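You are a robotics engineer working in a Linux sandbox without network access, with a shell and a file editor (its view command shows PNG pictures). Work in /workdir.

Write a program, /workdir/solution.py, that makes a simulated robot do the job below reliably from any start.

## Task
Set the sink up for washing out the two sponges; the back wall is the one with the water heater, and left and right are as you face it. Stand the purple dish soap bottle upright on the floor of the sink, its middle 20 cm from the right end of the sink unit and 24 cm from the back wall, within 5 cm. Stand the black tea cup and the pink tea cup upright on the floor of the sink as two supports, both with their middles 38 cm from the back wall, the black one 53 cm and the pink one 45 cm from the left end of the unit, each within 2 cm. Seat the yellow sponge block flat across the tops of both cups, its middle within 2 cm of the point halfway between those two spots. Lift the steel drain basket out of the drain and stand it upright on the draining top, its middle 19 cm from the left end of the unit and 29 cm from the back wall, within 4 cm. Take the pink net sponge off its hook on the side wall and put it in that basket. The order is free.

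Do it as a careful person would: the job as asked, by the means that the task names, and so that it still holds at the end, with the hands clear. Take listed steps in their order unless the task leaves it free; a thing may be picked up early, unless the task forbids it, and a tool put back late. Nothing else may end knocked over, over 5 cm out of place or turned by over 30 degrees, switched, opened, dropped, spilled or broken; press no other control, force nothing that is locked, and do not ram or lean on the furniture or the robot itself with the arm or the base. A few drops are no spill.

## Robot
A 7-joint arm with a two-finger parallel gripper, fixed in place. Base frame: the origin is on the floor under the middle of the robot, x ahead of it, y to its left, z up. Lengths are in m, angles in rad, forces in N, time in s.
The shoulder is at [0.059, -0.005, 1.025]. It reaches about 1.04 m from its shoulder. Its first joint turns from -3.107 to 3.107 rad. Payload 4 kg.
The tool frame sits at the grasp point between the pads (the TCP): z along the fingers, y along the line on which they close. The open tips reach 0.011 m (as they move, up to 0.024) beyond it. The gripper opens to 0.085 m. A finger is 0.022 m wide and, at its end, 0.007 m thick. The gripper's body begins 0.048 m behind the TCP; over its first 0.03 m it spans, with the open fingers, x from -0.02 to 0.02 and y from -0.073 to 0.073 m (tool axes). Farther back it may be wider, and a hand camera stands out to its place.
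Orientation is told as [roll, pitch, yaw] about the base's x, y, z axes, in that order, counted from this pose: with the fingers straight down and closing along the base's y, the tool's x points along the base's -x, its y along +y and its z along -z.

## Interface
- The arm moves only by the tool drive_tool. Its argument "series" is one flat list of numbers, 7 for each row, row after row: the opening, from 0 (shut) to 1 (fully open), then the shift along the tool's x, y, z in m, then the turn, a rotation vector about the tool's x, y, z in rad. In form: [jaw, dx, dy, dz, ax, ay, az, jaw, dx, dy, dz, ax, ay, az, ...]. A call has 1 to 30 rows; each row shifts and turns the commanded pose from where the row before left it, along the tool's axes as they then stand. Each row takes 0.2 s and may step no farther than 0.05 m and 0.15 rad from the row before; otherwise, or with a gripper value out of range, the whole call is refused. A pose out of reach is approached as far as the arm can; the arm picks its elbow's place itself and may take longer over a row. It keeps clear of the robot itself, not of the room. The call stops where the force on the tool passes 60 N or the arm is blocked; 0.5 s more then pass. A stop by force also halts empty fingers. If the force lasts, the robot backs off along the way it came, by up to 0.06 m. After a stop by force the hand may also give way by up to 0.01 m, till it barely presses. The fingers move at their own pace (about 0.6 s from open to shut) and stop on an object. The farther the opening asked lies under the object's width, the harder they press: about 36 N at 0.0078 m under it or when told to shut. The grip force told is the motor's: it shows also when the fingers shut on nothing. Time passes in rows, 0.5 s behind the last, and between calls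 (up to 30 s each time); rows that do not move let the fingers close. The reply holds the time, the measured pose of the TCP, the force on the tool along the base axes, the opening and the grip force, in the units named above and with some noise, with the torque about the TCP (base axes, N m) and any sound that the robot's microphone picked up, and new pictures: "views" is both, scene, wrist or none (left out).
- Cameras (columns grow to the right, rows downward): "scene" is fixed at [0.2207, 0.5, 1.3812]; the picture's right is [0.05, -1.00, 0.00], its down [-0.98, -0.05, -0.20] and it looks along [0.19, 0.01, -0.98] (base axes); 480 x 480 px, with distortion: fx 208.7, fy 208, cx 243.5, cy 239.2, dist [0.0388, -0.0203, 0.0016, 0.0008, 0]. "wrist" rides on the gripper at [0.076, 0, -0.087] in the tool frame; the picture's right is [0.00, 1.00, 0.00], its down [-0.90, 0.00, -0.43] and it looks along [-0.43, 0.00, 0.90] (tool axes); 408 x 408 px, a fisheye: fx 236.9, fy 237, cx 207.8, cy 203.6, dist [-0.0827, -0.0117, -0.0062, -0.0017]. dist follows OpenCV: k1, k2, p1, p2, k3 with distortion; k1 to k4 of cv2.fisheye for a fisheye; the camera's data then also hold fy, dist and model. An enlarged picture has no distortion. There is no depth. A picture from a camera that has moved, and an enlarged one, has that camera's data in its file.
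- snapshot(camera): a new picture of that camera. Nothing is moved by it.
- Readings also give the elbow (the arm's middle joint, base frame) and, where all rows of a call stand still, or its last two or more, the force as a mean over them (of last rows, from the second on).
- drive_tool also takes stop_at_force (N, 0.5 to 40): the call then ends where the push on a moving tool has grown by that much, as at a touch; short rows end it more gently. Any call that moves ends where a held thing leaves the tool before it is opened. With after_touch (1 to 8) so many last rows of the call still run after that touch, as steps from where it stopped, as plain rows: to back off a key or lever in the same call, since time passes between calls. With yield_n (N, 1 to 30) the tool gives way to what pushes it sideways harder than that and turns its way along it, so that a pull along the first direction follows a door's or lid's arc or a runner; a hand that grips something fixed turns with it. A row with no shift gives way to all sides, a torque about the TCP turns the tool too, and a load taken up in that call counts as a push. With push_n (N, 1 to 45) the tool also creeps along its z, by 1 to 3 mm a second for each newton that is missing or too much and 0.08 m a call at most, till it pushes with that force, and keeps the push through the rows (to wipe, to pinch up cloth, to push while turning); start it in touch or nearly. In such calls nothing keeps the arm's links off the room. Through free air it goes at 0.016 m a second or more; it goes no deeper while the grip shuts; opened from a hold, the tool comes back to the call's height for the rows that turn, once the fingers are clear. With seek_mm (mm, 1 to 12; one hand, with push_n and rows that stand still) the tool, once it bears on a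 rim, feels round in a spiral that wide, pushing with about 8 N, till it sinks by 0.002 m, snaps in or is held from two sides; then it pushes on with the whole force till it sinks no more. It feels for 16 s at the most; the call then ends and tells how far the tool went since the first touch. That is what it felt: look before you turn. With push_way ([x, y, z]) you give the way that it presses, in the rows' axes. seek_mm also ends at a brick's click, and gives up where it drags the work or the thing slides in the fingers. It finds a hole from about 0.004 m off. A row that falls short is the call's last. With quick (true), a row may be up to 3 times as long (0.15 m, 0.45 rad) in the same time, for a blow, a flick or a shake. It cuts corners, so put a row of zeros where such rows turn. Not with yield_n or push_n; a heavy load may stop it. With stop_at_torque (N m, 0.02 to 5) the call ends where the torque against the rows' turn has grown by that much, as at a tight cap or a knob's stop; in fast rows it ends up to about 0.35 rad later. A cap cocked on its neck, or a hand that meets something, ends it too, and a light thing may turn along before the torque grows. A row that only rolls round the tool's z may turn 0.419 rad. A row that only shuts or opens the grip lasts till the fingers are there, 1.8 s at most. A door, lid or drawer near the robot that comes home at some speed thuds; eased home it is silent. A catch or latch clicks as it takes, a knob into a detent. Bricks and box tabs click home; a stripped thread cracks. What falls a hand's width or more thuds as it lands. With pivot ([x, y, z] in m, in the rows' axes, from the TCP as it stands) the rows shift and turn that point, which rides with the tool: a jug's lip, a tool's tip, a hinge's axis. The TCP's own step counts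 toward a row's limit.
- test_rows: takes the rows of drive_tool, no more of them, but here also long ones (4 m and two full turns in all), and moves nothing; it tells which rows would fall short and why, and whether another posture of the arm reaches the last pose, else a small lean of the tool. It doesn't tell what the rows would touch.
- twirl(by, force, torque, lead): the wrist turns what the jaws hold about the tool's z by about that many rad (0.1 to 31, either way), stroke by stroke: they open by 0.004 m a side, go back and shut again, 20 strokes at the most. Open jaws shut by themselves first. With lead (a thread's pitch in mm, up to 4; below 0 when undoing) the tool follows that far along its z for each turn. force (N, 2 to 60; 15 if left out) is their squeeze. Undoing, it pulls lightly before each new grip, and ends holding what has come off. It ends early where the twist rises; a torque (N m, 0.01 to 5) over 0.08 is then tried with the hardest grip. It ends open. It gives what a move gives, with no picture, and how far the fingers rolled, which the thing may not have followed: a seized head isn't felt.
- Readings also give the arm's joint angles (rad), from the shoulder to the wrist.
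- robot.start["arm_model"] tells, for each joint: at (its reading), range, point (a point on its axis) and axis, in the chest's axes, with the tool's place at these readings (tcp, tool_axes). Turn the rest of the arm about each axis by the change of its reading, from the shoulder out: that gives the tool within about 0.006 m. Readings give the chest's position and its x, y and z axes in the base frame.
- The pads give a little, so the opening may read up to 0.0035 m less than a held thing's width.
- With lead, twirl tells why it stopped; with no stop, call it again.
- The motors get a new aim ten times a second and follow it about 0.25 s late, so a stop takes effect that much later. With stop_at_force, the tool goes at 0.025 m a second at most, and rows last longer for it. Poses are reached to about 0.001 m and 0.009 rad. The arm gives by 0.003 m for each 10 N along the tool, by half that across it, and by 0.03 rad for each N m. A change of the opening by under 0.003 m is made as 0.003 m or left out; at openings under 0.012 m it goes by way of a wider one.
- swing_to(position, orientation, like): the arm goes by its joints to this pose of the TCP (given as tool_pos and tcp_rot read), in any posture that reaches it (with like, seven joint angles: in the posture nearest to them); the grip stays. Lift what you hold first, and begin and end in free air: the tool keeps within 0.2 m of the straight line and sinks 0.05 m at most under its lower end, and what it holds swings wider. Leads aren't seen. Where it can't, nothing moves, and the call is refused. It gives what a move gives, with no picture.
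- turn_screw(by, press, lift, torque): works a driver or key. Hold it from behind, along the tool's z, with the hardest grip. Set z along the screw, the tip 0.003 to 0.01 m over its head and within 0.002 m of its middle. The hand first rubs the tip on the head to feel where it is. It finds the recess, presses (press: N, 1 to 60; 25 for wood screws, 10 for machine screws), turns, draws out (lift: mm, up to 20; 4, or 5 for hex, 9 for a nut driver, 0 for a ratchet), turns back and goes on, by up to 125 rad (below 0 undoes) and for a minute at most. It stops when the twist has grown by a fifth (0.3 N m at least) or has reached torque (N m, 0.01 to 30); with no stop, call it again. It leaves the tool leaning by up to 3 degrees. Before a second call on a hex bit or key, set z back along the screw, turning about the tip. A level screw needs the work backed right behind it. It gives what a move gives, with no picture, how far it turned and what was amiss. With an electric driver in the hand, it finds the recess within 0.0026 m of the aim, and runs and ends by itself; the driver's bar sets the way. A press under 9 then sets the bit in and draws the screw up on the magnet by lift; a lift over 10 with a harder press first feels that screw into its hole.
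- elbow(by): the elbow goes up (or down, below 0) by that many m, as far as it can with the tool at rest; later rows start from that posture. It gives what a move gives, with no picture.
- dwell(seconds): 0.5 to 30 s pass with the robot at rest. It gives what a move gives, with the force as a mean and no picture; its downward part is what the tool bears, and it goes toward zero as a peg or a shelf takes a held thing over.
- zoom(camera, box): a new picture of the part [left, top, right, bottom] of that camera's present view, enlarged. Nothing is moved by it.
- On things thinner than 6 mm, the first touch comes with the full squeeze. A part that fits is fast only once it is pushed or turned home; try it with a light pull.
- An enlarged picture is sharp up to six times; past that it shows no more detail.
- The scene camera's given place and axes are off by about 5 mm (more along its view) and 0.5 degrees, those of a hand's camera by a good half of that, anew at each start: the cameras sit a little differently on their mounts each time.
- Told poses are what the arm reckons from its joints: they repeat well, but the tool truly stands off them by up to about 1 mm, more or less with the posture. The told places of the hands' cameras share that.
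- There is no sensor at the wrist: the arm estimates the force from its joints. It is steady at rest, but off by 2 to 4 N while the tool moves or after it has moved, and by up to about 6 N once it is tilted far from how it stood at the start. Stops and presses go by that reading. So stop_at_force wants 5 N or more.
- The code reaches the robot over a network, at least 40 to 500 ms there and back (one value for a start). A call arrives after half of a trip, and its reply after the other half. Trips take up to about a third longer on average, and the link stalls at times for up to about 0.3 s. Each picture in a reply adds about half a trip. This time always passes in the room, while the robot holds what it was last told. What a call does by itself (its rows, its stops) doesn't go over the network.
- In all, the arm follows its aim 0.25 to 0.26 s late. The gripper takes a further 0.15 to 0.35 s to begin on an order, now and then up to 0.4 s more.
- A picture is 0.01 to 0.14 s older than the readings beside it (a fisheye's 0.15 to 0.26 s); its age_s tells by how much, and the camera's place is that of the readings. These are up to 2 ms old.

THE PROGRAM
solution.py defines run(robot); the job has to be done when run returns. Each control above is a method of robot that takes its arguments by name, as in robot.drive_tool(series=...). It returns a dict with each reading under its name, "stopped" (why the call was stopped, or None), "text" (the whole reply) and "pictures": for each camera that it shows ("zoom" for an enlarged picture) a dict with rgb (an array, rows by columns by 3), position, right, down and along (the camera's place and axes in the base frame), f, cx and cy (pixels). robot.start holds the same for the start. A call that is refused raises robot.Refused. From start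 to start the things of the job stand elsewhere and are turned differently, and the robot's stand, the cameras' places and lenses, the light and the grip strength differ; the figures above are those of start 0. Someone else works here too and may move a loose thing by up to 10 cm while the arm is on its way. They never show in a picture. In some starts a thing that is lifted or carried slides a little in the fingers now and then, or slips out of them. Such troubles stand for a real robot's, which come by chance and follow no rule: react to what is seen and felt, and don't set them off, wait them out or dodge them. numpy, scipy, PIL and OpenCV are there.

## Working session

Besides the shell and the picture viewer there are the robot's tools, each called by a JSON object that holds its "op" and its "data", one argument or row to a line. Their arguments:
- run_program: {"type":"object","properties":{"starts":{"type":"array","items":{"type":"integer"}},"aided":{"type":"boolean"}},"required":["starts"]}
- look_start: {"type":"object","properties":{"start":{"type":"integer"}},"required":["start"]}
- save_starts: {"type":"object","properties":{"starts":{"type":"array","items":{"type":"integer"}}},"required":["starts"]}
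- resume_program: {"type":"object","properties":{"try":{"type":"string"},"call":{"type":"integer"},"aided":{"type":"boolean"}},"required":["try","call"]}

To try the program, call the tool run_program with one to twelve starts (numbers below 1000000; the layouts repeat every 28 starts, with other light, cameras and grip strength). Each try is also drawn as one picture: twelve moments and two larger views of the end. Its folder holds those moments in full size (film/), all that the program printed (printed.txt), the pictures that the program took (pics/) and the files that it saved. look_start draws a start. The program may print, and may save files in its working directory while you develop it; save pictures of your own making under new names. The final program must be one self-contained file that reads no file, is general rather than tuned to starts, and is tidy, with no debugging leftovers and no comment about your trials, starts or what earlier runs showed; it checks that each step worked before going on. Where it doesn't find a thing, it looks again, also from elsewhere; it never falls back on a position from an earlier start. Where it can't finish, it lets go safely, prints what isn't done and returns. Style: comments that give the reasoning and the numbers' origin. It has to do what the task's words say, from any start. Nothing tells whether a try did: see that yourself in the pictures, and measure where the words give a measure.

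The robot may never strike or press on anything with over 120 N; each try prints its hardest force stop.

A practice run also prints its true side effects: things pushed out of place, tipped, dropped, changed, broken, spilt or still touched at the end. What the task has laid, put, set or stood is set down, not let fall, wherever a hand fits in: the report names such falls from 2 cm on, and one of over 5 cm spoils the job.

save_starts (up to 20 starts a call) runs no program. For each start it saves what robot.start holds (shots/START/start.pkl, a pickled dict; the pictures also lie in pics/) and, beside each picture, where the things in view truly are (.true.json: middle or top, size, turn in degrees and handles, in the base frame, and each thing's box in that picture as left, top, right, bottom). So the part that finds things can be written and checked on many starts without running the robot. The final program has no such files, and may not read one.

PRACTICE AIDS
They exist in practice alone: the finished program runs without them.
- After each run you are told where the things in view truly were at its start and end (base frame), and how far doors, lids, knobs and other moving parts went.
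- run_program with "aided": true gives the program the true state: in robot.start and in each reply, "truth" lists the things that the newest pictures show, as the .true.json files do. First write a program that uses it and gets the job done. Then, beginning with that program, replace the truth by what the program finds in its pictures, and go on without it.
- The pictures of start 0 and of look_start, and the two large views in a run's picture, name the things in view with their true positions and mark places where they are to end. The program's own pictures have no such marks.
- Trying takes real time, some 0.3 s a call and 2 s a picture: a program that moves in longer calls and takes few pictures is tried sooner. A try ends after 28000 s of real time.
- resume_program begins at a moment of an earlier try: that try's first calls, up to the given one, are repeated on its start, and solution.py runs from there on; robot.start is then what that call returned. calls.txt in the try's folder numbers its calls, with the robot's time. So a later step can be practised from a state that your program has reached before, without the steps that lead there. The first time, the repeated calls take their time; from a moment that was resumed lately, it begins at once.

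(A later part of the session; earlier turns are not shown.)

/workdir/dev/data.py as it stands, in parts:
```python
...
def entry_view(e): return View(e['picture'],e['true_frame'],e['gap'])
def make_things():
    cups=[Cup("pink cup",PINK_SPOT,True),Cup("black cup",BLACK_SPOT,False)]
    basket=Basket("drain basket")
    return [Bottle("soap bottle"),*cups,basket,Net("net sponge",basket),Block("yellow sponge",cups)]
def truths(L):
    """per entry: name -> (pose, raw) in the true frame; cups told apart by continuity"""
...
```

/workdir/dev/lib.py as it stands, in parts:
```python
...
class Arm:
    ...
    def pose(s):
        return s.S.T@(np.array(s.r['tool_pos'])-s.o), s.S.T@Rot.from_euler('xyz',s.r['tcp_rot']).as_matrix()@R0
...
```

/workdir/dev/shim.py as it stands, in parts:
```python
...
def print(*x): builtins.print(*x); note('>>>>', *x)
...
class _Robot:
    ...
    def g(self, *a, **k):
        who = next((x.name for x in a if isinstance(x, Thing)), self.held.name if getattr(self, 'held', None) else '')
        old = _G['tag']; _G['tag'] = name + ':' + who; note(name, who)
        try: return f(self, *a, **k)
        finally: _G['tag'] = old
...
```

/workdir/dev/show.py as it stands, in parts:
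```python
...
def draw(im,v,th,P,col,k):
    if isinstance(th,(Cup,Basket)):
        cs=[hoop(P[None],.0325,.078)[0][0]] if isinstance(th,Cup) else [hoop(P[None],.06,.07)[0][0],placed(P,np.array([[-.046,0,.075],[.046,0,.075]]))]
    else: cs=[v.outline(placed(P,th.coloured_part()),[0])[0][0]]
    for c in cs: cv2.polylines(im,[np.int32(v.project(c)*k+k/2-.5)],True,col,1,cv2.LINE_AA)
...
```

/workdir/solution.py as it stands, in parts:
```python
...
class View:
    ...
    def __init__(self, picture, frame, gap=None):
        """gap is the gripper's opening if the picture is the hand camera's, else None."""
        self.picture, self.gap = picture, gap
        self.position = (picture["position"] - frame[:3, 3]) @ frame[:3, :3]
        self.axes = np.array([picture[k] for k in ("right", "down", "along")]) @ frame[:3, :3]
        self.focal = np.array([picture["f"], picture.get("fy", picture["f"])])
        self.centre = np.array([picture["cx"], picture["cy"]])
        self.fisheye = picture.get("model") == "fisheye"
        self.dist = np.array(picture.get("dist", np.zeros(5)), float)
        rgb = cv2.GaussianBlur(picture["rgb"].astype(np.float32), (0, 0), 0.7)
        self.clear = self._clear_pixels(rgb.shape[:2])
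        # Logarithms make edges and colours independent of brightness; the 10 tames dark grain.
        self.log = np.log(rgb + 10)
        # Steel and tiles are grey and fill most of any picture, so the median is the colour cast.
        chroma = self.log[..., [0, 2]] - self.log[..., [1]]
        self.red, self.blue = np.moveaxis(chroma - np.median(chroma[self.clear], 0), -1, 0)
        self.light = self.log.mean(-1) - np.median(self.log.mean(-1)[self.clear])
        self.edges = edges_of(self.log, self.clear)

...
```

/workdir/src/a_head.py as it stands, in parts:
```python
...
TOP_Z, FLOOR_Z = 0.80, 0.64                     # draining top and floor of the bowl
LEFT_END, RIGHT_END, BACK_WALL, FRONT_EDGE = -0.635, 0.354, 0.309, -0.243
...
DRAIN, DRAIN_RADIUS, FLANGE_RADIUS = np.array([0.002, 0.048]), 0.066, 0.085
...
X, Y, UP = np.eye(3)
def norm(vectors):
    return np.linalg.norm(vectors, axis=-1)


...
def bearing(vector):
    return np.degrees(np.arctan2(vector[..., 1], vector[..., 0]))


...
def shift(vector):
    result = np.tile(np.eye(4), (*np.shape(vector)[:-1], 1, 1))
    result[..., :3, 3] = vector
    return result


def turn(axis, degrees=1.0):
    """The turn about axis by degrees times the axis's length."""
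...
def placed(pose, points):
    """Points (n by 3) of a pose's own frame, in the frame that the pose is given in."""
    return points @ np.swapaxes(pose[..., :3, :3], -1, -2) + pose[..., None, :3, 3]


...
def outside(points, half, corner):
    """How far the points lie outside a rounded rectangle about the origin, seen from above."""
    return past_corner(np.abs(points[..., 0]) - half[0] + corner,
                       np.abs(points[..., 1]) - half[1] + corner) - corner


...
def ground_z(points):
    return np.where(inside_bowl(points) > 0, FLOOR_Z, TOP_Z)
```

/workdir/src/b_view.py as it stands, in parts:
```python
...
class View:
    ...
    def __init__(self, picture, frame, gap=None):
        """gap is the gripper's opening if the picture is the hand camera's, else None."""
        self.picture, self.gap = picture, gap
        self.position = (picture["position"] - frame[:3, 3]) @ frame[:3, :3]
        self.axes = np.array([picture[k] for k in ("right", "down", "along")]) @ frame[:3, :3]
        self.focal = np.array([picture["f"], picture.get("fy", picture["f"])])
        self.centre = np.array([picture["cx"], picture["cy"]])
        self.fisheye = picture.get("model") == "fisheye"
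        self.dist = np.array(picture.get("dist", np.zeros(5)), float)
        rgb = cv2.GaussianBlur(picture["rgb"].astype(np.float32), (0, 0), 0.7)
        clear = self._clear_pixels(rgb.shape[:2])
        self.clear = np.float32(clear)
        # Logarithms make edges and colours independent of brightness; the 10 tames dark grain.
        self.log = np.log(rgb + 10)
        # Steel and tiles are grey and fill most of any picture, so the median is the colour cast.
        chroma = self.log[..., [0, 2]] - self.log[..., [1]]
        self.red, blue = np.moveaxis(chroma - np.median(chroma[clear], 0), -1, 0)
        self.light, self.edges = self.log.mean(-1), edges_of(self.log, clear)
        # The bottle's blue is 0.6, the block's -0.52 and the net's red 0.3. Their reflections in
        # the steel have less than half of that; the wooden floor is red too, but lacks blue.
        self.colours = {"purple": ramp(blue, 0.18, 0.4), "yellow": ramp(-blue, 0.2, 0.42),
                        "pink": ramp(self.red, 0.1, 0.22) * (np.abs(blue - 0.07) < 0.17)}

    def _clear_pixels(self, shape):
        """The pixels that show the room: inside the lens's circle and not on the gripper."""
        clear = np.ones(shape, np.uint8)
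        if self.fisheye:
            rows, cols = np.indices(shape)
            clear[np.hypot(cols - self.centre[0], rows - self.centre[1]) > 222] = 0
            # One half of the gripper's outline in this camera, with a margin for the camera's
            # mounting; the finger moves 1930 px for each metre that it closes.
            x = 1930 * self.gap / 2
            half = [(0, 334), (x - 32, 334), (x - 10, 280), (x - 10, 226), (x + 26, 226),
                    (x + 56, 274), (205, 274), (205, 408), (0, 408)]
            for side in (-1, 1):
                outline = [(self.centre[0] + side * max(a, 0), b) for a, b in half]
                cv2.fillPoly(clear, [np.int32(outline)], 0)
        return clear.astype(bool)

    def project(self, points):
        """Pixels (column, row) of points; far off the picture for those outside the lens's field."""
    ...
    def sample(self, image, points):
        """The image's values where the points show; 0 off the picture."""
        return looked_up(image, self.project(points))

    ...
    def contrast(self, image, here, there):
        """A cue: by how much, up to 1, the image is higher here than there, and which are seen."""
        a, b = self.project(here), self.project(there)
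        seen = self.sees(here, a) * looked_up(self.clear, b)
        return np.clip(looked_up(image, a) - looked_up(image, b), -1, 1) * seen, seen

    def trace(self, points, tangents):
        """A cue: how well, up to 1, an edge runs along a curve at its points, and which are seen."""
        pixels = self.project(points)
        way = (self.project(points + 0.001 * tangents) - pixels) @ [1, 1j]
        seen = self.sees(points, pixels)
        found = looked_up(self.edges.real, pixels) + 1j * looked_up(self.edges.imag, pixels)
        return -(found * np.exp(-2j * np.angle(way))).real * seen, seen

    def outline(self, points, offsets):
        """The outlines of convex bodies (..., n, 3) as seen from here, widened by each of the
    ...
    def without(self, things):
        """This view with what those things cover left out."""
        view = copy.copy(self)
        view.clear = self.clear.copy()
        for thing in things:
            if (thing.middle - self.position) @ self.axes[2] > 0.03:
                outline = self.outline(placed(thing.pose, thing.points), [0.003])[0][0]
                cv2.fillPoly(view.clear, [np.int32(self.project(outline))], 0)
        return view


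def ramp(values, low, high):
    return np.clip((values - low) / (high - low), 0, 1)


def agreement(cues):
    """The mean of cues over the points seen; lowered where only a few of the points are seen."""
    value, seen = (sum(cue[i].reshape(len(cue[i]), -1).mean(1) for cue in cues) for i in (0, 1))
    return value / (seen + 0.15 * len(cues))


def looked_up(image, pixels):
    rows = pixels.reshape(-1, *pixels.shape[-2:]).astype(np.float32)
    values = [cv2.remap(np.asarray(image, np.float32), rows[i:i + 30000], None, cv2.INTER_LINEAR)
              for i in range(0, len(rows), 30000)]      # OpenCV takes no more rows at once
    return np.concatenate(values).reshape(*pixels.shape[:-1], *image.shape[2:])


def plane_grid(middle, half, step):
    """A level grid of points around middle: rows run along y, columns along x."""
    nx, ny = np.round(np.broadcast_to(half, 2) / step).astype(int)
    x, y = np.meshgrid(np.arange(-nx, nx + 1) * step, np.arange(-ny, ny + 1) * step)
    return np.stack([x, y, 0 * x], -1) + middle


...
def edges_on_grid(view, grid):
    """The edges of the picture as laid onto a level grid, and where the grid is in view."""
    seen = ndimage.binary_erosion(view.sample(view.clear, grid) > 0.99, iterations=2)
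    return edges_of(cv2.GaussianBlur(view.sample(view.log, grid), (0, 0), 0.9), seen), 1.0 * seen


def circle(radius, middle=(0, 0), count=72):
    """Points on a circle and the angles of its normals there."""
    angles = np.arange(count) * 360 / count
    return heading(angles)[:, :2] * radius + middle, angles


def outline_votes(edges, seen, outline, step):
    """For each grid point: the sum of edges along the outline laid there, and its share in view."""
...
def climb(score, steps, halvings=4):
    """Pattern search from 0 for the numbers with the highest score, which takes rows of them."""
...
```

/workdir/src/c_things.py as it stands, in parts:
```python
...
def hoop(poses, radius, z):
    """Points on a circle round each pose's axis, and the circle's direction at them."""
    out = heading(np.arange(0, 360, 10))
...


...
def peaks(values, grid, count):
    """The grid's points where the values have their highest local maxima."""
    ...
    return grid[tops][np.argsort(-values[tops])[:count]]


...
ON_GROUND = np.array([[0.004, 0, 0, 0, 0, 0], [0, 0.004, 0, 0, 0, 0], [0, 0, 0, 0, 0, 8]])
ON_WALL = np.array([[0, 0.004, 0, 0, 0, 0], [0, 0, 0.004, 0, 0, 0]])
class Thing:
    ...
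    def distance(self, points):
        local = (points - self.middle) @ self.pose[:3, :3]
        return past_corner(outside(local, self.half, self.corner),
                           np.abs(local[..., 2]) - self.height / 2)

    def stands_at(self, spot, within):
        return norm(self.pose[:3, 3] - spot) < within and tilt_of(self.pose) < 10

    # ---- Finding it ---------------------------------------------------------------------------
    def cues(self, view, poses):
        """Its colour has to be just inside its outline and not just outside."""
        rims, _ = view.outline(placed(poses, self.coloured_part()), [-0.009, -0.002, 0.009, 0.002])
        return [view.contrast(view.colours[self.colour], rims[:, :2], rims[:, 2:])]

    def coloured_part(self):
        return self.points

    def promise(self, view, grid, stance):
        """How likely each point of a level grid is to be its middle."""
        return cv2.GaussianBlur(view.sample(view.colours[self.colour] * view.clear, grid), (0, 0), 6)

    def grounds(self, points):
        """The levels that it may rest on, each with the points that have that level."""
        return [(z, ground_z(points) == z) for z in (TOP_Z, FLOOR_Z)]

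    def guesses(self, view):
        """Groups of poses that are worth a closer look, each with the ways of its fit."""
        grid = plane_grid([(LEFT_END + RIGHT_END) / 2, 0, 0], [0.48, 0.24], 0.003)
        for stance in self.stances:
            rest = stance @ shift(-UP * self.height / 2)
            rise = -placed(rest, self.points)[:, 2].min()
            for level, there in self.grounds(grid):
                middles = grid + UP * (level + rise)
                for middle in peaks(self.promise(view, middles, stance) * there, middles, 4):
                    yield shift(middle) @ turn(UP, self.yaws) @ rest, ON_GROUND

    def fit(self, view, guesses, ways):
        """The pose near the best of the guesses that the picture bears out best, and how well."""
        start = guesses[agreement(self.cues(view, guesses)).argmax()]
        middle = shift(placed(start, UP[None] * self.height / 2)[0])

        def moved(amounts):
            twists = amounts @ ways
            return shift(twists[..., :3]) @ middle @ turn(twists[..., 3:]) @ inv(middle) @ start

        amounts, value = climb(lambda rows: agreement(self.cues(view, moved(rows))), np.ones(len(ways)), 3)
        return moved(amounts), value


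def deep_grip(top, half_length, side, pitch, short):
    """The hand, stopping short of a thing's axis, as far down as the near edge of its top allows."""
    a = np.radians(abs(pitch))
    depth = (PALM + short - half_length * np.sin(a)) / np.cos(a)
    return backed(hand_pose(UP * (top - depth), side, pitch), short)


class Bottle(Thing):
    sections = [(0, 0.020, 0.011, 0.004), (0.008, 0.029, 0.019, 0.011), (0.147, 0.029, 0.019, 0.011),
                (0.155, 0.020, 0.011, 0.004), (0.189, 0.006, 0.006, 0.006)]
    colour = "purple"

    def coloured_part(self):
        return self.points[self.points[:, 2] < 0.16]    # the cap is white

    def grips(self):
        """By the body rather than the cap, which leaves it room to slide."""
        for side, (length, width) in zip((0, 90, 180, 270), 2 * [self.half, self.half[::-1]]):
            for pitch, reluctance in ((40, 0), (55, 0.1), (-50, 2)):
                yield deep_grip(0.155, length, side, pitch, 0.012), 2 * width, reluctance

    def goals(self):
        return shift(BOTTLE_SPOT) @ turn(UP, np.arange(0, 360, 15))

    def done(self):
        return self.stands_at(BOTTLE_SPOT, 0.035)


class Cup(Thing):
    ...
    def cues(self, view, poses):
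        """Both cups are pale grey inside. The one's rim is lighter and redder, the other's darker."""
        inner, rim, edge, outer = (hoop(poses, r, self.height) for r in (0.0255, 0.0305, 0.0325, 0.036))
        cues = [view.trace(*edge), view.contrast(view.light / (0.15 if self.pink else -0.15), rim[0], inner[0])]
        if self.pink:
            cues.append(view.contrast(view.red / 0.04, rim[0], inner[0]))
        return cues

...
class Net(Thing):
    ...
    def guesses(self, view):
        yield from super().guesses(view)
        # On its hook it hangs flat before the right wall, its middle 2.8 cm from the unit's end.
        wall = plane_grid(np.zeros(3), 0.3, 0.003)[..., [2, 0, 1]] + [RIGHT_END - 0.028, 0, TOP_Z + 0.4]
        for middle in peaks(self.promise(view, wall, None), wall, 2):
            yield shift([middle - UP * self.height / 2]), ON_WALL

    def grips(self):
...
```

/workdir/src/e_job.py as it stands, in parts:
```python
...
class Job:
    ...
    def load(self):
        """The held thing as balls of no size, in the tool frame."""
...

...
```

View /workdir/dev/m.png

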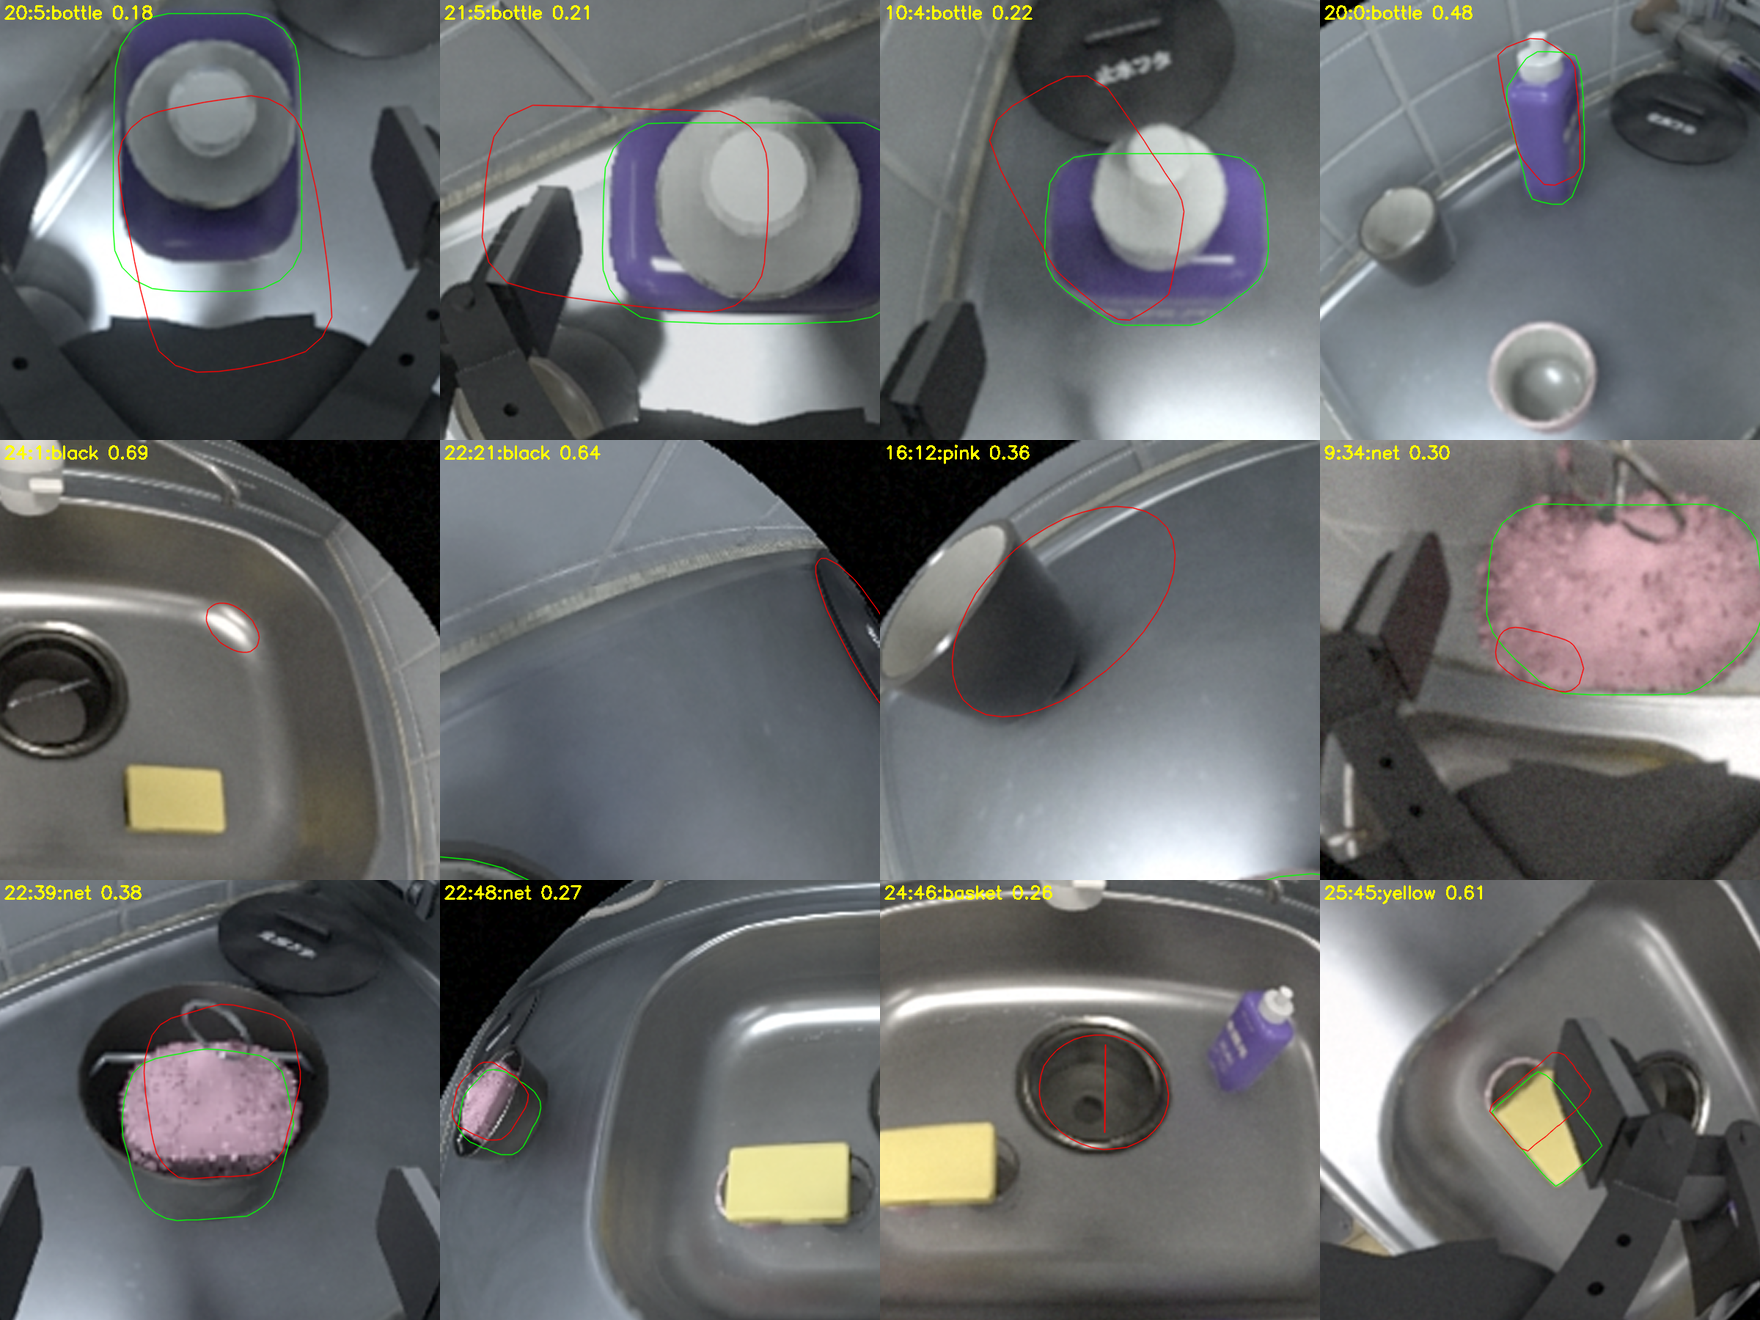

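```bash
cd /workdir && python - <<'E'
p='src/b_view.py'; s=open(p).read()
s=s.replace('''                outline = self.outline(placed(thing.pose, thing.points), [0.003])[0][0]
                cv2.fillPoly(view.clear, [np.int32(self.project(outline))], 0)
''','''                cv2.fillPoly(view.clear, [np.int32(self.project(c)) for c in thing.cover(self)], 0)
''')
a=s.index('def agreement'); b=s.index('def looked_up')
s=s[:a]+s[b:]
open(p,'w').write(s)

p='src/c_things.py'; s=open(p).read()
a=s.index('    # ---- Finding it'); b=s.index('def deep_grip')
s=s[:a]+'''    # ---- Finding it ---------------------------------------------------------------------------
    def cover(self, view):
        """The outlines between which it hides what is behind it."""
        return [view.outline(placed(self.pose, self.points), [0.003])[0][0]]

    def cues(self, view, poses):
        """Its colour has to be just inside its outline and not just outside."""
        rims, _ = view.outline(placed(poses, self.points), [-0.009, -0.002, 0.009, 0.002])
        return [view.contrast(view.colours[self.colour], rims[:, :2], rims[:, 2:])]

    def score(self, views, poses):
        """The mean of its cues over the points seen, lowered where only a few of them are seen."""
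        cues = [[part.reshape(len(poses), -1).mean(1) for part in cue]
                for view in views for cue in self.cues(view, poses)]
        value, seen = np.sum(cues, 0) * len(views) / len(cues)
        return value / (seen + 0.15)

    def promise(self, view, grid, stance):
        """How likely each point of a level grid is to be its middle."""
        return cv2.GaussianBlur(view.sample(view.colours[self.colour] * view.clear, grid), (0, 0), 6)

    def grounds(self, points):
        """The levels that it may rest on, each with the points that have that level."""
        off_drain = norm(points[..., :2] - DRAIN) > DRAIN_RADIUS + self.corner
        return [(z, (ground_z(points) == z) & off_drain) for z in (TOP_Z, FLOOR_Z)]

    def guesses(self, view):
        """Groups of poses that are worth a closer look, each with the ways of its fit."""
        grid = plane_grid([(LEFT_END + RIGHT_END) / 2, 0, 0], [0.48, 0.24], 0.003)
        for stance in self.stances:
            rest = stance @ shift(-UP * self.height / 2)
            rise = -placed(rest, self.points)[:, 2].min()
            for level, there in self.grounds(grid):
                middles = grid + UP * (level + rise)
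                for middle in peaks(self.promise(view, middles, stance) * there, middles, 4):
                    yield shift(middle) @ turn(UP, self.yaws) @ rest, ON_GROUND

    def ways(self):
        """The ways in which it may have left its last known pose."""
        return ON_GROUND

    def near(self, pose, ways, reach):
        """Poses round this one, up to so many first steps of the first two ways from it."""
        return shift(plane_grid(np.zeros(3), reach, 1)[..., :2].reshape(-1, 2) @ ways[:2, :3]) @ pose

    def fit(self, views, guesses, ways):
        """The pose near the best of the guesses that the views bear out best, and its score."""
        start = guesses[self.score(views, guesses).argmax()]
        middle = shift(placed(start, UP[None] * self.height / 2)[0])

        def moved(amounts):
            twists = amounts @ ways
            return shift(twists[..., :3]) @ middle @ turn(twists[..., 3:]) @ inv(middle) @ start

        amounts, score = climb(lambda rows: self.score(views, moved(rows)), np.ones(len(ways)), 3)
        return moved(amounts), score

    def sightings(self, views):
        """The fits of all guesses, the one round its last known pose first."""
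        groups = [group for view in views for group in self.guesses(view)]
        if self.pose is not None:
            groups.insert(0, (self.near(self.pose, self.ways(), 3), self.ways()))
        return [self.fit(views, *group) for group in groups]


'''+s[b:]
s=s.replace('''    def coloured_part(self):
        return self.points[self.points[:, 2] < 0.16]    # the cap is white
''','''    def cues(self, view, poses):
        """As for the others, but for the body alone and where the white cap does not hide it."""
        body = self.points[self.points[:, 2] < 0.16]
        rims, _ = view.outline(placed(poses, body), [-0.006, -0.002, 0.006, 0.002])
        value, seen = view.contrast(view.colours[self.colour], rims[:, :2], rims[:, 2:])
        sight, cap = rims[:, :2] - view.position, placed(poses, UP[None] * 0.165)[:, None] - view.position
        free = norm(np.cross(sight, cap)) > 0.018 * norm(sight)
        return [(value * free, seen * (0.3 + 0.7 * free))]
''')
s=s.replace('''    sections = [(0, 0.020, 0.011, 0.004), (0.008, 0.029, 0.019, 0.011), (0.147, 0.029, 0.019, 0.011),
                (0.155, 0.020, 0.011, 0.004), (0.189, 0.006, 0.006, 0.006)]''','''    sections = [(0, 0.020, 0.011, 0.004), (0.008, 0.028, 0.019, 0.011), (0.143, 0.028, 0.019, 0.011),
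                (0.152, 0.020, 0.011, 0.004), (0.189, 0.006, 0.006, 0.006)]''')
s=s.replace('''    def promise(self, view, grid, stance):
        return outline_votes(*edges_on_grid(view, grid + UP * 0.032), circle(0.06), 0.003)[0]
''','''    def cover(self, view):
        return [*super().cover(view), hoop(self.pose, 0.058, 0.07)[0]]

    def promise(self, view, grid, stance):
        return outline_votes(*edges_on_grid(view, grid + UP * 0.032), circle(0.06), 0.003)[0]
''')
s=s.replace('''            yield shift([middle - UP * self.height / 2]), ON_WALL
''','''            yield self.near(shift(middle - UP * self.height / 2), ON_WALL, 4), ON_WALL

    def hangs(self):
        return self.middle[2] > TOP_Z + 0.2

    def ways(self):
        return ON_WALL if self.hangs() else ON_GROUND
''')
open(p,'w').write(s)
E
cat > dev/t_find.py <<'E'
exec(open('/workdir/dev/data.py').read())
import sys,os
from multiprocessing import Pool
cv2.setNumThreads(1)
names=sys.argv[1].split(',')
if os.environ.get('X'): exec(os.environ['X'])
def one(f):
    L=pickle.load(open(f,'rb')); T=truths(L); TH=make_things(); out=[]; rng=np.random.default_rng(0)
    for i,(e,t) in enumerate(zip(L,T)):
        if e['held']: continue
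        V=[entry_view(e)]; t=dict(t); sv='survey' in e['tag']
        if sv:
            if i>0 and 'survey' in L[i-1]['tag']: continue
            V=[entry_view(x) for x in L[i:i+3]]
            for x in T[i:i+3]: t.update(x)
        for th in TH:
            for o in TH: o.pose=t[o.name][0] if o.name in t else None
            if not any(n in th.name for n in names): continue
            if not(sv or th.name in e['tag'] or len(sys.argv)>2): continue
            t0=time.time(); true=th.pose
            Vs=[v.without([o for o in TH if o is not th and o.pose is not None and (true is None or norm(o.middle-v.position)<norm(th.middle-v.position)+.04) and i>0]) for v in V]
            th.pose=None if i==0 or true is None else shift([*rng.uniform(-.008,.008,2),0] if true[2,3]<1 else [0,*rng.uniform(-.008,.008,2)])@true
            R=th.sightings(Vs)
            out.append(dict(run=f.split('/')[-2],i=i,tag=e['tag'],name=th.name,true=true,res=R,time=time.time()-t0,cam=V[0].position,
               seen=0 if true is None else max(np.mean([c[1].mean() for c in th.cues(v,true[None])]) for v in Vs)))
    return out
fs=sorted(glob.glob('/workdir/runs/013*/log.pkl')+glob.glob('/workdir/runs/011*/log.pkl')+glob.glob('/workdir/runs/010*/log.pkl'))
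with Pool(2) as p: O=sum(p.map(one,fs),[])
pickle.dump(O,open('/tmp/find.pkl','wb'))
from collections import defaultdict
D=defaultdict(list); F=defaultdict(list)
for o in O:
    good=[(P,s) for P,s in o['res'] if o['true'] is not None and norm((P-o['true'])[:3,3])<.03]
    bad=[(s,o['run'],o['i'],P[:3,3].round(2)) for P,s in o['res'] if o['true'] is None or norm((P-o['true'])[:3,3])>=.03]
    gs=max([s for P,s in good],default=0)
    if bad and max(b[0] for b in bad)>gs: F[o['name']].append(max(bad,key=lambda b:b[0]))
    if o['seen']>.3:
        P,s=max(good,key=lambda g:g[1]) if good else (o['true'],0)
        d=norm(o['true'][:3,3]-o['cam']); yaw=0 if 'cup' in o['name'] else (bearing(P[:3,0])-bearing(o['true'][:3,0])+90)%180-90
        key=(o['name'],o['tag'].split(':')[0]+(str(o['i'] if o['i']<3 else 'E') if 'survey' in o['tag'] else '%.0f'%(d*20) if 'close' in o['tag'] else ''))
        D[key].append((s,*(1000*(P-o['true'])[:3,3]),yaw,max([b[0] for b in bad],default=0),o['time']))
        if s<.35: print('LOW',o['run'],o['i'],o['name'],round(s,2),'seen',o['seen'].round(2))
for k in sorted(D):
    a=np.array(D[k]); print('%-13s %-9s n=%2d %.2f/%.2f'%(*k,len(a),a[:,0].min(),np.median(a[:,0])),'bias',a[:,1:5].mean(0).round().astype(int),'max',np.abs(a[:,1:5]).max(0).round().astype(int),'rival %.2f margin %.2f t %.1f'%(a[:,5].max(),(a[:,0]-a[:,5]).min(),a[:,6].mean()))
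for n in F: print(n,'false:',[(round(float(b[0]),2),b[1][-2:],b[2],b[3].tolist()) for b in sorted(F[n],key=lambda b:-b[0])[:4]])
E
sed -i 's/th.coloured_part()/th.points[:64] if isinstance(th,Bottle) else th.points/' dev/show.py
time python dev/t_find.py bottle,cup,basket,sponge
```

```text
LOW 013_start20 45 black cup 0.21 seen 0.38
LOW 013_start21 45 black cup 0.33 seen 0.37
LOW 013_start25 45 black cup 0.22 seen 0.36
black cup     close_in3 n=14 0.57/0.74 bias [-1  1  0  0] max [3 4 0 0] rival 0.64 margin 0.00 t 0.1
black cup     close_in4 n=22 0.43/0.77 bias [-1  1  0  0] max [6 5 0 0] rival 0.60 margin 0.04 t 0.1
black cup     close_in5 n=22 0.53/0.79 bias [-2  1  0  0] max [7 5 0 0] rival 0.56 margin 0.18 t 0.1
black cup     move      n=18 0.60/0.78 bias [-1  1  0  0] max [5 5 0 0] rival 0.55 margin 0.05 t 0.1
black cup     survey0   n=18 0.61/0.70 bias [-2  0  0  0] max [7 5 0 0] rival 0.69 margin -0.08 t 0.7
black cup     surveyE   n= 5 0.21/0.33 bias [-4  3  0  0] max [10  7  0  0] rival 0.55 margin -0.33 t 0.7
drain basket  close_in4 n=22 0.49/0.64 bias [ 1  0  0 -1] max [6 4 0 2] rival 0.18 margin 0.49 t 0.1
drain basket  close_in5 n=32 0.40/0.73 bias [1 0 0 0] max [7 4 0 4] rival 0.30 margin 0.13 t 0.1
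drain basket  move      n= 7 0.75/0.83 bias [2 2 0 0] max [5 5 0 3] rival 0.42 margin 0.40 t 0.1
drain basket  survey0   n=18 0.45/0.60 bias [0 4 0 0] max [5 7 0 2] rival 0.38 margin 0.19 t 0.8
drain basket  surveyE   n= 5 0.57/0.60 bias [-2  1  0 -2] max [ 6  4  0 10] rival 0.39 margin 0.18 t 0.9
net sponge    close_in4 n= 7 0.50/0.60 bias [ 0 -1  6 -1] max [ 1  5 13  5] rival 0.30 margin 0.36 t 0.0
net sponge    close_in5 n=10 0.59/0.64 bias [ 0 -1  4 -2] max [1 4 7 5] rival 0.00 margin 0.59 t 0.0
net sponge    close_in6 n= 4 0.65/0.65 bias [ 0  1  2 -1] max [0 2 4 5] rival 0.00 margin 0.65 t 0.0
net sponge    move      n= 7 0.39/0.43 bias [-9  7 -2  1] max [14 12  7  6] rival 0.00 margin 0.39 t 0.0
net sponge    survey0   n=18 0.64/0.69 bias [ 0 -1  2 -5] max [ 1  5 10  5] rival 0.19 margin 0.47 t 0.1
net sponge    surveyE   n= 5 0.43/0.46 bias [-7  5 -1 -5] max [ 9  9  3 12] rival 0.17 margin 0.26 t 0.2
pink cup      close_in3 n=17 0.49/0.66 bias [-1  1  0  0] max [3 5 0 0] rival 0.44 margin 0.04 t 0.1
pink cup      close_in4 n=19 0.56/0.70 bias [-1  1  0  0] max [4 4 0 0] rival 0.41 margin 0.30 t 0.1
pink cup      close_in5 n=19 0.71/0.78 bias [-2  1  0  0] max [4 4 0 0] rival 0.42 margin 0.34 t 0.1
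pink cup      move      n=18 0.68/0.76 bias [-2  1  0  0] max [4 4 0 0] rival 0.30 margin 0.46 t 0.1
pink cup      survey0   n=18 0.45/0.69 bias [-2  2  0  0] max [4 5 0 0] rival 0.40 margin 0.06 t 0.8
pink cup      surveyE   n= 5 0.61/0.62 bias [1 2 0 0] max [2 4 0 0] rival 0.40 margin 0.21 t 0.8
soap bottle   close_in5 n=18 0.39/0.50 bias [-1  2  0 -1] max [3 8 0 6] rival 0.29 margin 0.18 t 0.0
soap bottle   close_in6 n=29 0.43/0.64 bias [-1  2  0  0] max [5 7 0 5] rival 0.21 margin 0.29 t 0.0
soap bottle   close_in7 n= 7 0.65/0.67 bias [-2  2  0  0] max [4 5 0 3] rival 0.00 margin 0.65 t 0.0
soap bottle   move      n=18 0.58/0.67 bias [-1  3  0  0] max [5 8 0 5] rival 0.00 margin 0.58 t 0.0
soap bottle   survey0   n=18 0.46/0.65 bias [-6  2  0 15] max [24 10  0 60] rival 0.46 margin 0.24 t 0.1
soap bottle   surveyE   n= 5 0.63/0.68 bias [ 0  5  0 -1] max [3 7 0 4] rival 0.08 margin 0.61 t 0.1
yellow sponge close_in3 n= 9 0.60/0.73 bias [-3  1  0  0] max [6 4 0 1] rival 0.40 margin 0.46 t 0.0
yellow sponge close_in4 n=12 0.73/0.85 bias [-2  1  0  0] max [6 4 0 2] rival 0.36 margin 0.42 t 0.0
yellow sponge move      n= 7 0.73/0.82 bias [-3  1  0  0] max [6 5 0 2] rival 0.26 margin 0.48 t 0.0
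yellow sponge survey0   n=18 0.54/0.68 bias [ 1  3  0 -1] max [5 5 0 3] rival 0.38 margin 0.27 t 0.2
yellow sponge surveyE   n= 5 0.68/0.70 bias [3 3 0 1] max [4 6 0 2] rival 0.39 margin 0.29 t 0.2
black cup false: [(0.69, 't9', 0, [0.19, 0.11, 0.64]), (0.69, '24', 0, [0.19, 0.11, 0.64]), (0.67, '18', 0, [0.2, 0.12, 0.64]), (0.66, 't6', 0, [0.2, 0.11, 0.64])]
real	0m49.919s
user	1m35.964s
sys	0m0.480s
```

```bash
cd /workdir && python - <<'E'
p='src/b_view.py'; s=open(p).read()
s=s.replace('''        clear = self._clear_pixels(rgb.shape[:2])
        self.clear = np.float32(clear)
''','''        self.clear = self._clear_pixels(rgb.shape[:2])
        clear = self.clear > 0
''')
s=s.replace('''        """The pixels that show the room: inside the lens's circle and not on the gripper."""
        clear = np.ones(shape, np.uint8)
        if self.fisheye:
            rows, cols = np.indices(shape)
            clear[np.hypot(cols - self.centre[0], rows - self.centre[1]) > 222] = 0
''','''        """1 where the picture shows the room well, 0 on the gripper and outside the lens's circle."""
        clear = np.ones(shape, np.float32)
        if self.fisheye:
            rows, cols = np.indices(shape)
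            clear *= ramp(np.hypot(cols - self.centre[0], rows - self.centre[1]), 222, 175)
''')
s=s.replace("        return clear.astype(bool)\n","        return clear\n")
s=s.replace("view.sample(view.clear, grid) > 0.99","view.sample(view.clear > 0, grid) > 0.99")
open(p,'w').write(s)
p='src/c_things.py'; s=open(p).read()
s=s.replace('''    def score(self, views, poses):''','''    def score(self, view, poses):''')
s=s.replace('''        cues = [[part.reshape(len(poses), -1).mean(1) for part in cue]
                for view in views for cue in self.cues(view, poses)]
        value, seen = np.sum(cues, 0) * len(views) / len(cues)
''','''        value, seen = np.mean([[part.reshape(len(poses), -1).mean(1) for part in cue]
                               for cue in self.cues(view, poses)], 0)
''')
s=s.replace('def fit(self, views,','def fit(self, view,').replace('that the views bear out','that the view bears out').replace('self.score(views,','self.score(view,')
s=s.replace('def sightings(self, views)','def sightings(self, view)').replace('[group for view in views for group in self.guesses(view)]','list(self.guesses(view))').replace('self.fit(views, *group)','self.fit(view, *group)')
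open(p,'w').write(s)
p='dev/t_find.py'; s=open(p).read()
s=s.replace("R=th.sightings(Vs)","R=[r for v in Vs for r in th.sightings(v)]")
open(p,'w').write(s)
E
cat > dev/t_feat.py <<'E'
exec(open('/workdir/dev/data.py').read())
from multiprocessing import Pool
cv2.setNumThreads(1)
def feats(th,v,P):
    P=P[None]; h=lambda r:hoop(P,r,.078); F={}
    def add(k,c): F[k]=c[0].mean()/(c[1].mean()+.15)
    for r in(.0285,.0325,.037,.022): add('t%d'%(r*1e4),v.trace(*h(r)))
    for a,b in((.0305,.0255),(.0305,.036),(.0255,.020),(.0255,.012),(.036,.042)):
        add('l%d-%d'%(a*1e3,b*1e3),v.contrast(v.light/.15,h(a)[0],h(b)[0]))
    for a,b in((.0305,.0255),(.0305,.037),(.024,.04)): add('r%d-%d'%(a*1e3,b*1e3),v.contrast(v.red/.04,h(a)[0],h(b)[0]))
    o,t=v.outline(placed(P,th.points),[0,-.003,.003]); add('sil',v.trace(o[:,0],t)); add('sill',v.contrast(v.light/.15,o[:,1],o[:,2]))
    return F
def one(f):
    L=pickle.load(open(f,'rb')); T=truths(L); TH=make_things(); out=[]
    for i,(e,t) in enumerate(zip(L,T)):
        if e['held'] or (i>24 and i%2): continue
        v0=entry_view(e)
        for th in TH[1:3]:
            for o in TH: o.pose=t[o.name][0] if o.name in t else None
            if th.name in t and t[th.name][1].get('tilt',0)>5: continue
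            v=v0.without([TH[5]] if TH[5].pose is not None else [])
            for P,s in th.sightings(v):
                if s>.3: out.append((th.name,th.pose is not None and norm((P-th.pose)[:3,3])<.015,s,feats(th,v,P),f.split('/')[-2],i,P))
    return out
fs=sorted(glob.glob('/workdir/runs/013*/log.pkl')+glob.glob('/workdir/runs/011*/log.pkl'))
with Pool(2) as p: O=sum(p.map(one,fs),[])
pickle.dump(O,open('/tmp/feat.pkl','wb'))
for n in('black cup','pink cup'):
    print(n, ' '.join('%7s'%k for k in ['score',*O[0][3]]))
    for g in(True,False):
        a=np.array([[o[2],*o[3].values()] for o in O if o[0]==n and o[1]==g and o[2]>(.45 if n[0]=='b' or g else .35)])
        for q in(5,50,95): print('%5s %3d'%(g,q),' '.join('%7.2f'%x for x in np.percentile(a,q,0)),len(a))
E
time python dev/t_feat.py
```

```text
black cup   score    t285    t325    t370    t220  l30-25  l30-36  l25-20  l25-12  l36-42  r30-25  r30-37  r24-40     sil    sill
 True   5    0.53    0.33    0.49   -0.09   -0.09   -0.87   -0.76    0.05   -0.03   -0.40   -0.36    0.28    0.27    0.46   -0.78 278
 True  50    0.71    0.63    0.69    0.01    0.08   -0.74   -0.29    0.36    0.53   -0.21   -0.07    0.57    0.67    0.61   -0.49 278
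 True  95    0.81    0.82    0.77    0.22    0.67   -0.44    0.36    0.87    0.87   -0.02    0.15    0.82    0.85    0.74    0.02 278
False   5    0.45    0.14    0.26    0.06    0.01   -0.86   -0.33   -0.85   -0.86   -0.57   -0.24   -0.28   -0.38   -0.06   -0.23 199
False  50    0.52    0.37    0.40    0.25    0.20   -0.65    0.55   -0.50   -0.53    0.36    0.02   -0.01   -0.01    0.08    0.24 199
False  95    0.66    0.53    0.56    0.41    0.44   -0.45    0.74    0.09    0.00    0.64    0.43    0.44    0.47    0.52    0.69 199
pink cup   score    t285    t325    t370    t220  l30-25  l30-36  l25-20  l25-12  l36-42  r30-25  r30-37  r24-40     sil    sill
 True   5    0.52    0.31    0.48   -0.06   -0.09    0.41   -0.11    0.05    0.00   -0.31    0.38   -0.20   -0.18    0.32   -0.18 258
 True  50    0.74    0.57    0.69    0.05    0.30    0.72    0.25    0.56    0.57   -0.11    0.85    0.84    0.49    0.55    0.17 258
 True  95    0.84    0.80    0.79    0.62    0.62    0.87    0.83    0.87    0.82    0.64    0.87    0.87    0.85    0.72    0.52 258
False   5    0.35    0.11    0.29    0.06    0.00    0.26   -0.68   -0.14   -0.64   -0.57   -0.12   -0.27   -0.43    0.01   -0.46 31
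False  50    0.37    0.35    0.43    0.33    0.23    0.56   -0.41    0.37    0.24   -0.34    0.15    0.07   -0.04    0.25   -0.17 31
False  95    0.42    0.50    0.63    0.43    0.38    0.72    0.48    0.51    0.65    0.38    0.48    0.31    0.51    0.46    0.43 31
real	0m35.710s
user	1m6.545s
sys	0m0.354s
```

```bash
cd /workdir && python - <<'E'
p='src/c_things.py'; s=open(p).read()
a=s.index('        """Both cups are pale grey inside'); b=s.index('    def promise(self, view, grid, stance):\n        return outline_votes(*edges_on_grid(view, grid + UP * self.height')
s=s[:a]+'''        """Inside, both cups are a warmer grey than the steel and grow darker with depth. The pink
        one's rim is lighter and redder than that, the black one's darker."""
        deep, inner, rim, around = (hoop(poses, r, self.height)[0] for r in (0.02, 0.0255, 0.0305, 0.039))
        outline, way = view.outline(placed(poses, self.points), [0])
        light, red = view.light / 0.15, view.red / 0.04
        cues = [view.trace(outline[:, 0], way), view.trace(*hoop(poses, self.corner, self.height)),
                view.contrast(light, inner, deep)]
        if self.pink:
            return [*cues, view.contrast(light, rim, inner), *2 * [view.contrast(red, rim, inner)]]
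        return [*cues, view.contrast(red, inner, around), *2 * [view.contrast(light, inner, rim)]]

'''+s[b:]
open(p,'w').write(s)
E
time python dev/t_find.py bottle,cup,basket,sponge
```

```text
LOW 013_start20 45 black cup 0.28 seen 0.38
LOW 013_start25 45 black cup 0.23 seen 0.35
black cup     close_in3 n=14 0.57/0.68 bias [-1  1  0  0] max [3 4 0 0] rival 0.23 margin 0.42 t 0.1
black cup     close_in4 n=22 0.51/0.75 bias [-1  1  0  0] max [6 5 0 0] rival 0.32 margin 0.37 t 0.1
black cup     close_in5 n=22 0.52/0.79 bias [-1  1  0  0] max [4 5 0 0] rival 0.37 margin 0.22 t 0.2
black cup     move      n=18 0.49/0.72 bias [-1  1  0  0] max [5 5 0 0] rival 0.22 margin 0.30 t 0.1
black cup     survey0   n=18 0.55/0.63 bias [-1  0  0  0] max [6 5 0 0] rival 0.42 margin 0.16 t 0.6
black cup     surveyE   n= 5 0.23/0.37 bias [-1  4  0  0] max [4 7 0 0] rival 0.34 margin -0.10 t 0.7
drain basket  close_in4 n=22 0.49/0.64 bias [ 1  0  0 -1] max [6 4 0 2] rival 0.13 margin 0.49 t 0.1
drain basket  close_in5 n=32 0.40/0.73 bias [1 0 0 0] max [7 4 0 4] rival 0.20 margin 0.21 t 0.1
drain basket  move      n= 7 0.75/0.83 bias [2 2 0 0] max [5 5 0 3] rival 0.42 margin 0.36 t 0.1
drain basket  survey0   n=18 0.43/0.61 bias [0 4 0 0] max [5 7 0 2] rival 0.50 margin 0.08 t 0.3
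drain basket  surveyE   n= 5 0.61/0.67 bias [-3  1  0 -1] max [5 3 0 8] rival 0.49 margin 0.12 t 0.4
net sponge    close_in4 n= 7 0.50/0.60 bias [ 0 -1  6 -1] max [ 1  5 13  5] rival 0.30 margin 0.36 t 0.0
net sponge    close_in5 n=10 0.59/0.64 bias [ 0 -1  4 -2] max [1 4 7 5] rival 0.00 margin 0.59 t 0.0
net sponge    close_in6 n= 4 0.65/0.65 bias [ 0  1  2 -1] max [0 2 4 5] rival 0.00 margin 0.65 t 0.0
net sponge    move      n= 7 0.39/0.43 bias [-9  7 -2  1] max [14 12  7  6] rival 0.00 margin 0.39 t 0.0
net sponge    survey0   n=18 0.64/0.69 bias [ 0 -1  2 -5] max [ 1  5 10  5] rival 0.44 margin 0.24 t 0.1
net sponge    surveyE   n= 5 0.48/0.61 bias [-6  5  0 -4] max [9 9 0 8] rival 0.20 margin 0.35 t 0.1
pink cup      close_in3 n=17 0.53/0.65 bias [-1  1  0  0] max [3 5 0 0] rival 0.37 margin 0.16 t 0.2
pink cup      close_in4 n=19 0.66/0.74 bias [-1  1  0  0] max [4 4 0 0] rival 0.34 margin 0.39 t 0.2
pink cup      close_in5 n=19 0.71/0.79 bias [-1  1  0  0] max [4 4 0 0] rival 0.38 margin 0.39 t 0.2
pink cup      move      n=18 0.73/0.78 bias [-1  1  0  0] max [4 4 0 0] rival 0.26 margin 0.53 t 0.1
pink cup      survey0   n=18 0.67/0.73 bias [-2  2  0  0] max [5 5 0 0] rival 0.39 margin 0.35 t 0.6
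pink cup      surveyE   n= 5 0.44/0.48 bias [0 3 0 0] max [5 6 0 0] rival 0.37 margin 0.07 t 0.7
soap bottle   close_in5 n=18 0.39/0.50 bias [-1  2  0 -1] max [3 8 0 6] rival 0.29 margin 0.18 t 0.0
soap bottle   close_in6 n=29 0.43/0.64 bias [-1  2  0  0] max [5 7 0 5] rival 0.21 margin 0.29 t 0.0
soap bottle   close_in7 n= 7 0.65/0.67 bias [-2  2  0  0] max [4 5 0 3] rival 0.00 margin 0.65 t 0.0
soap bottle   move      n=18 0.58/0.67 bias [-1  3  0  0] max [5 8 0 5] rival 0.00 margin 0.58 t 0.0
soap bottle   survey0   n=18 0.49/0.70 bias [-5  3  0 12] max [23  9  0 53] rival 0.15 margin 0.39 t 0.1
soap bottle   surveyE   n= 5 0.67/0.69 bias [-1  4  0 -2] max [3 7 0 6] rival 0.00 margin 0.67 t 0.1
yellow sponge close_in3 n= 9 0.60/0.73 bias [-3  1  0  0] max [6 4 0 1] rival 0.40 margin 0.46 t 0.0
yellow sponge close_in4 n=12 0.73/0.85 bias [-2  1  0  0] max [6 4 0 2] rival 0.36 margin 0.41 t 0.0
yellow sponge move      n= 7 0.73/0.82 bias [-3  1  0  0] max [6 5 0 2] rival 0.26 margin 0.48 t 0.0
yellow sponge survey0   n=18 0.66/0.71 bias [-1  3  0 -1] max [6 5 0 4] rival 0.40 margin 0.30 t 0.1
yellow sponge surveyE   n= 5 0.68/0.71 bias [3 4 0 0] max [4 6 0 1] rival 0.43 margin 0.28 t 0.1
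black cup false: [(0.32, '25', 45, [0.31, 0.19, 0.8])]
real	0m45.127s
user	1m27.409s
sys	0m0.558s
```

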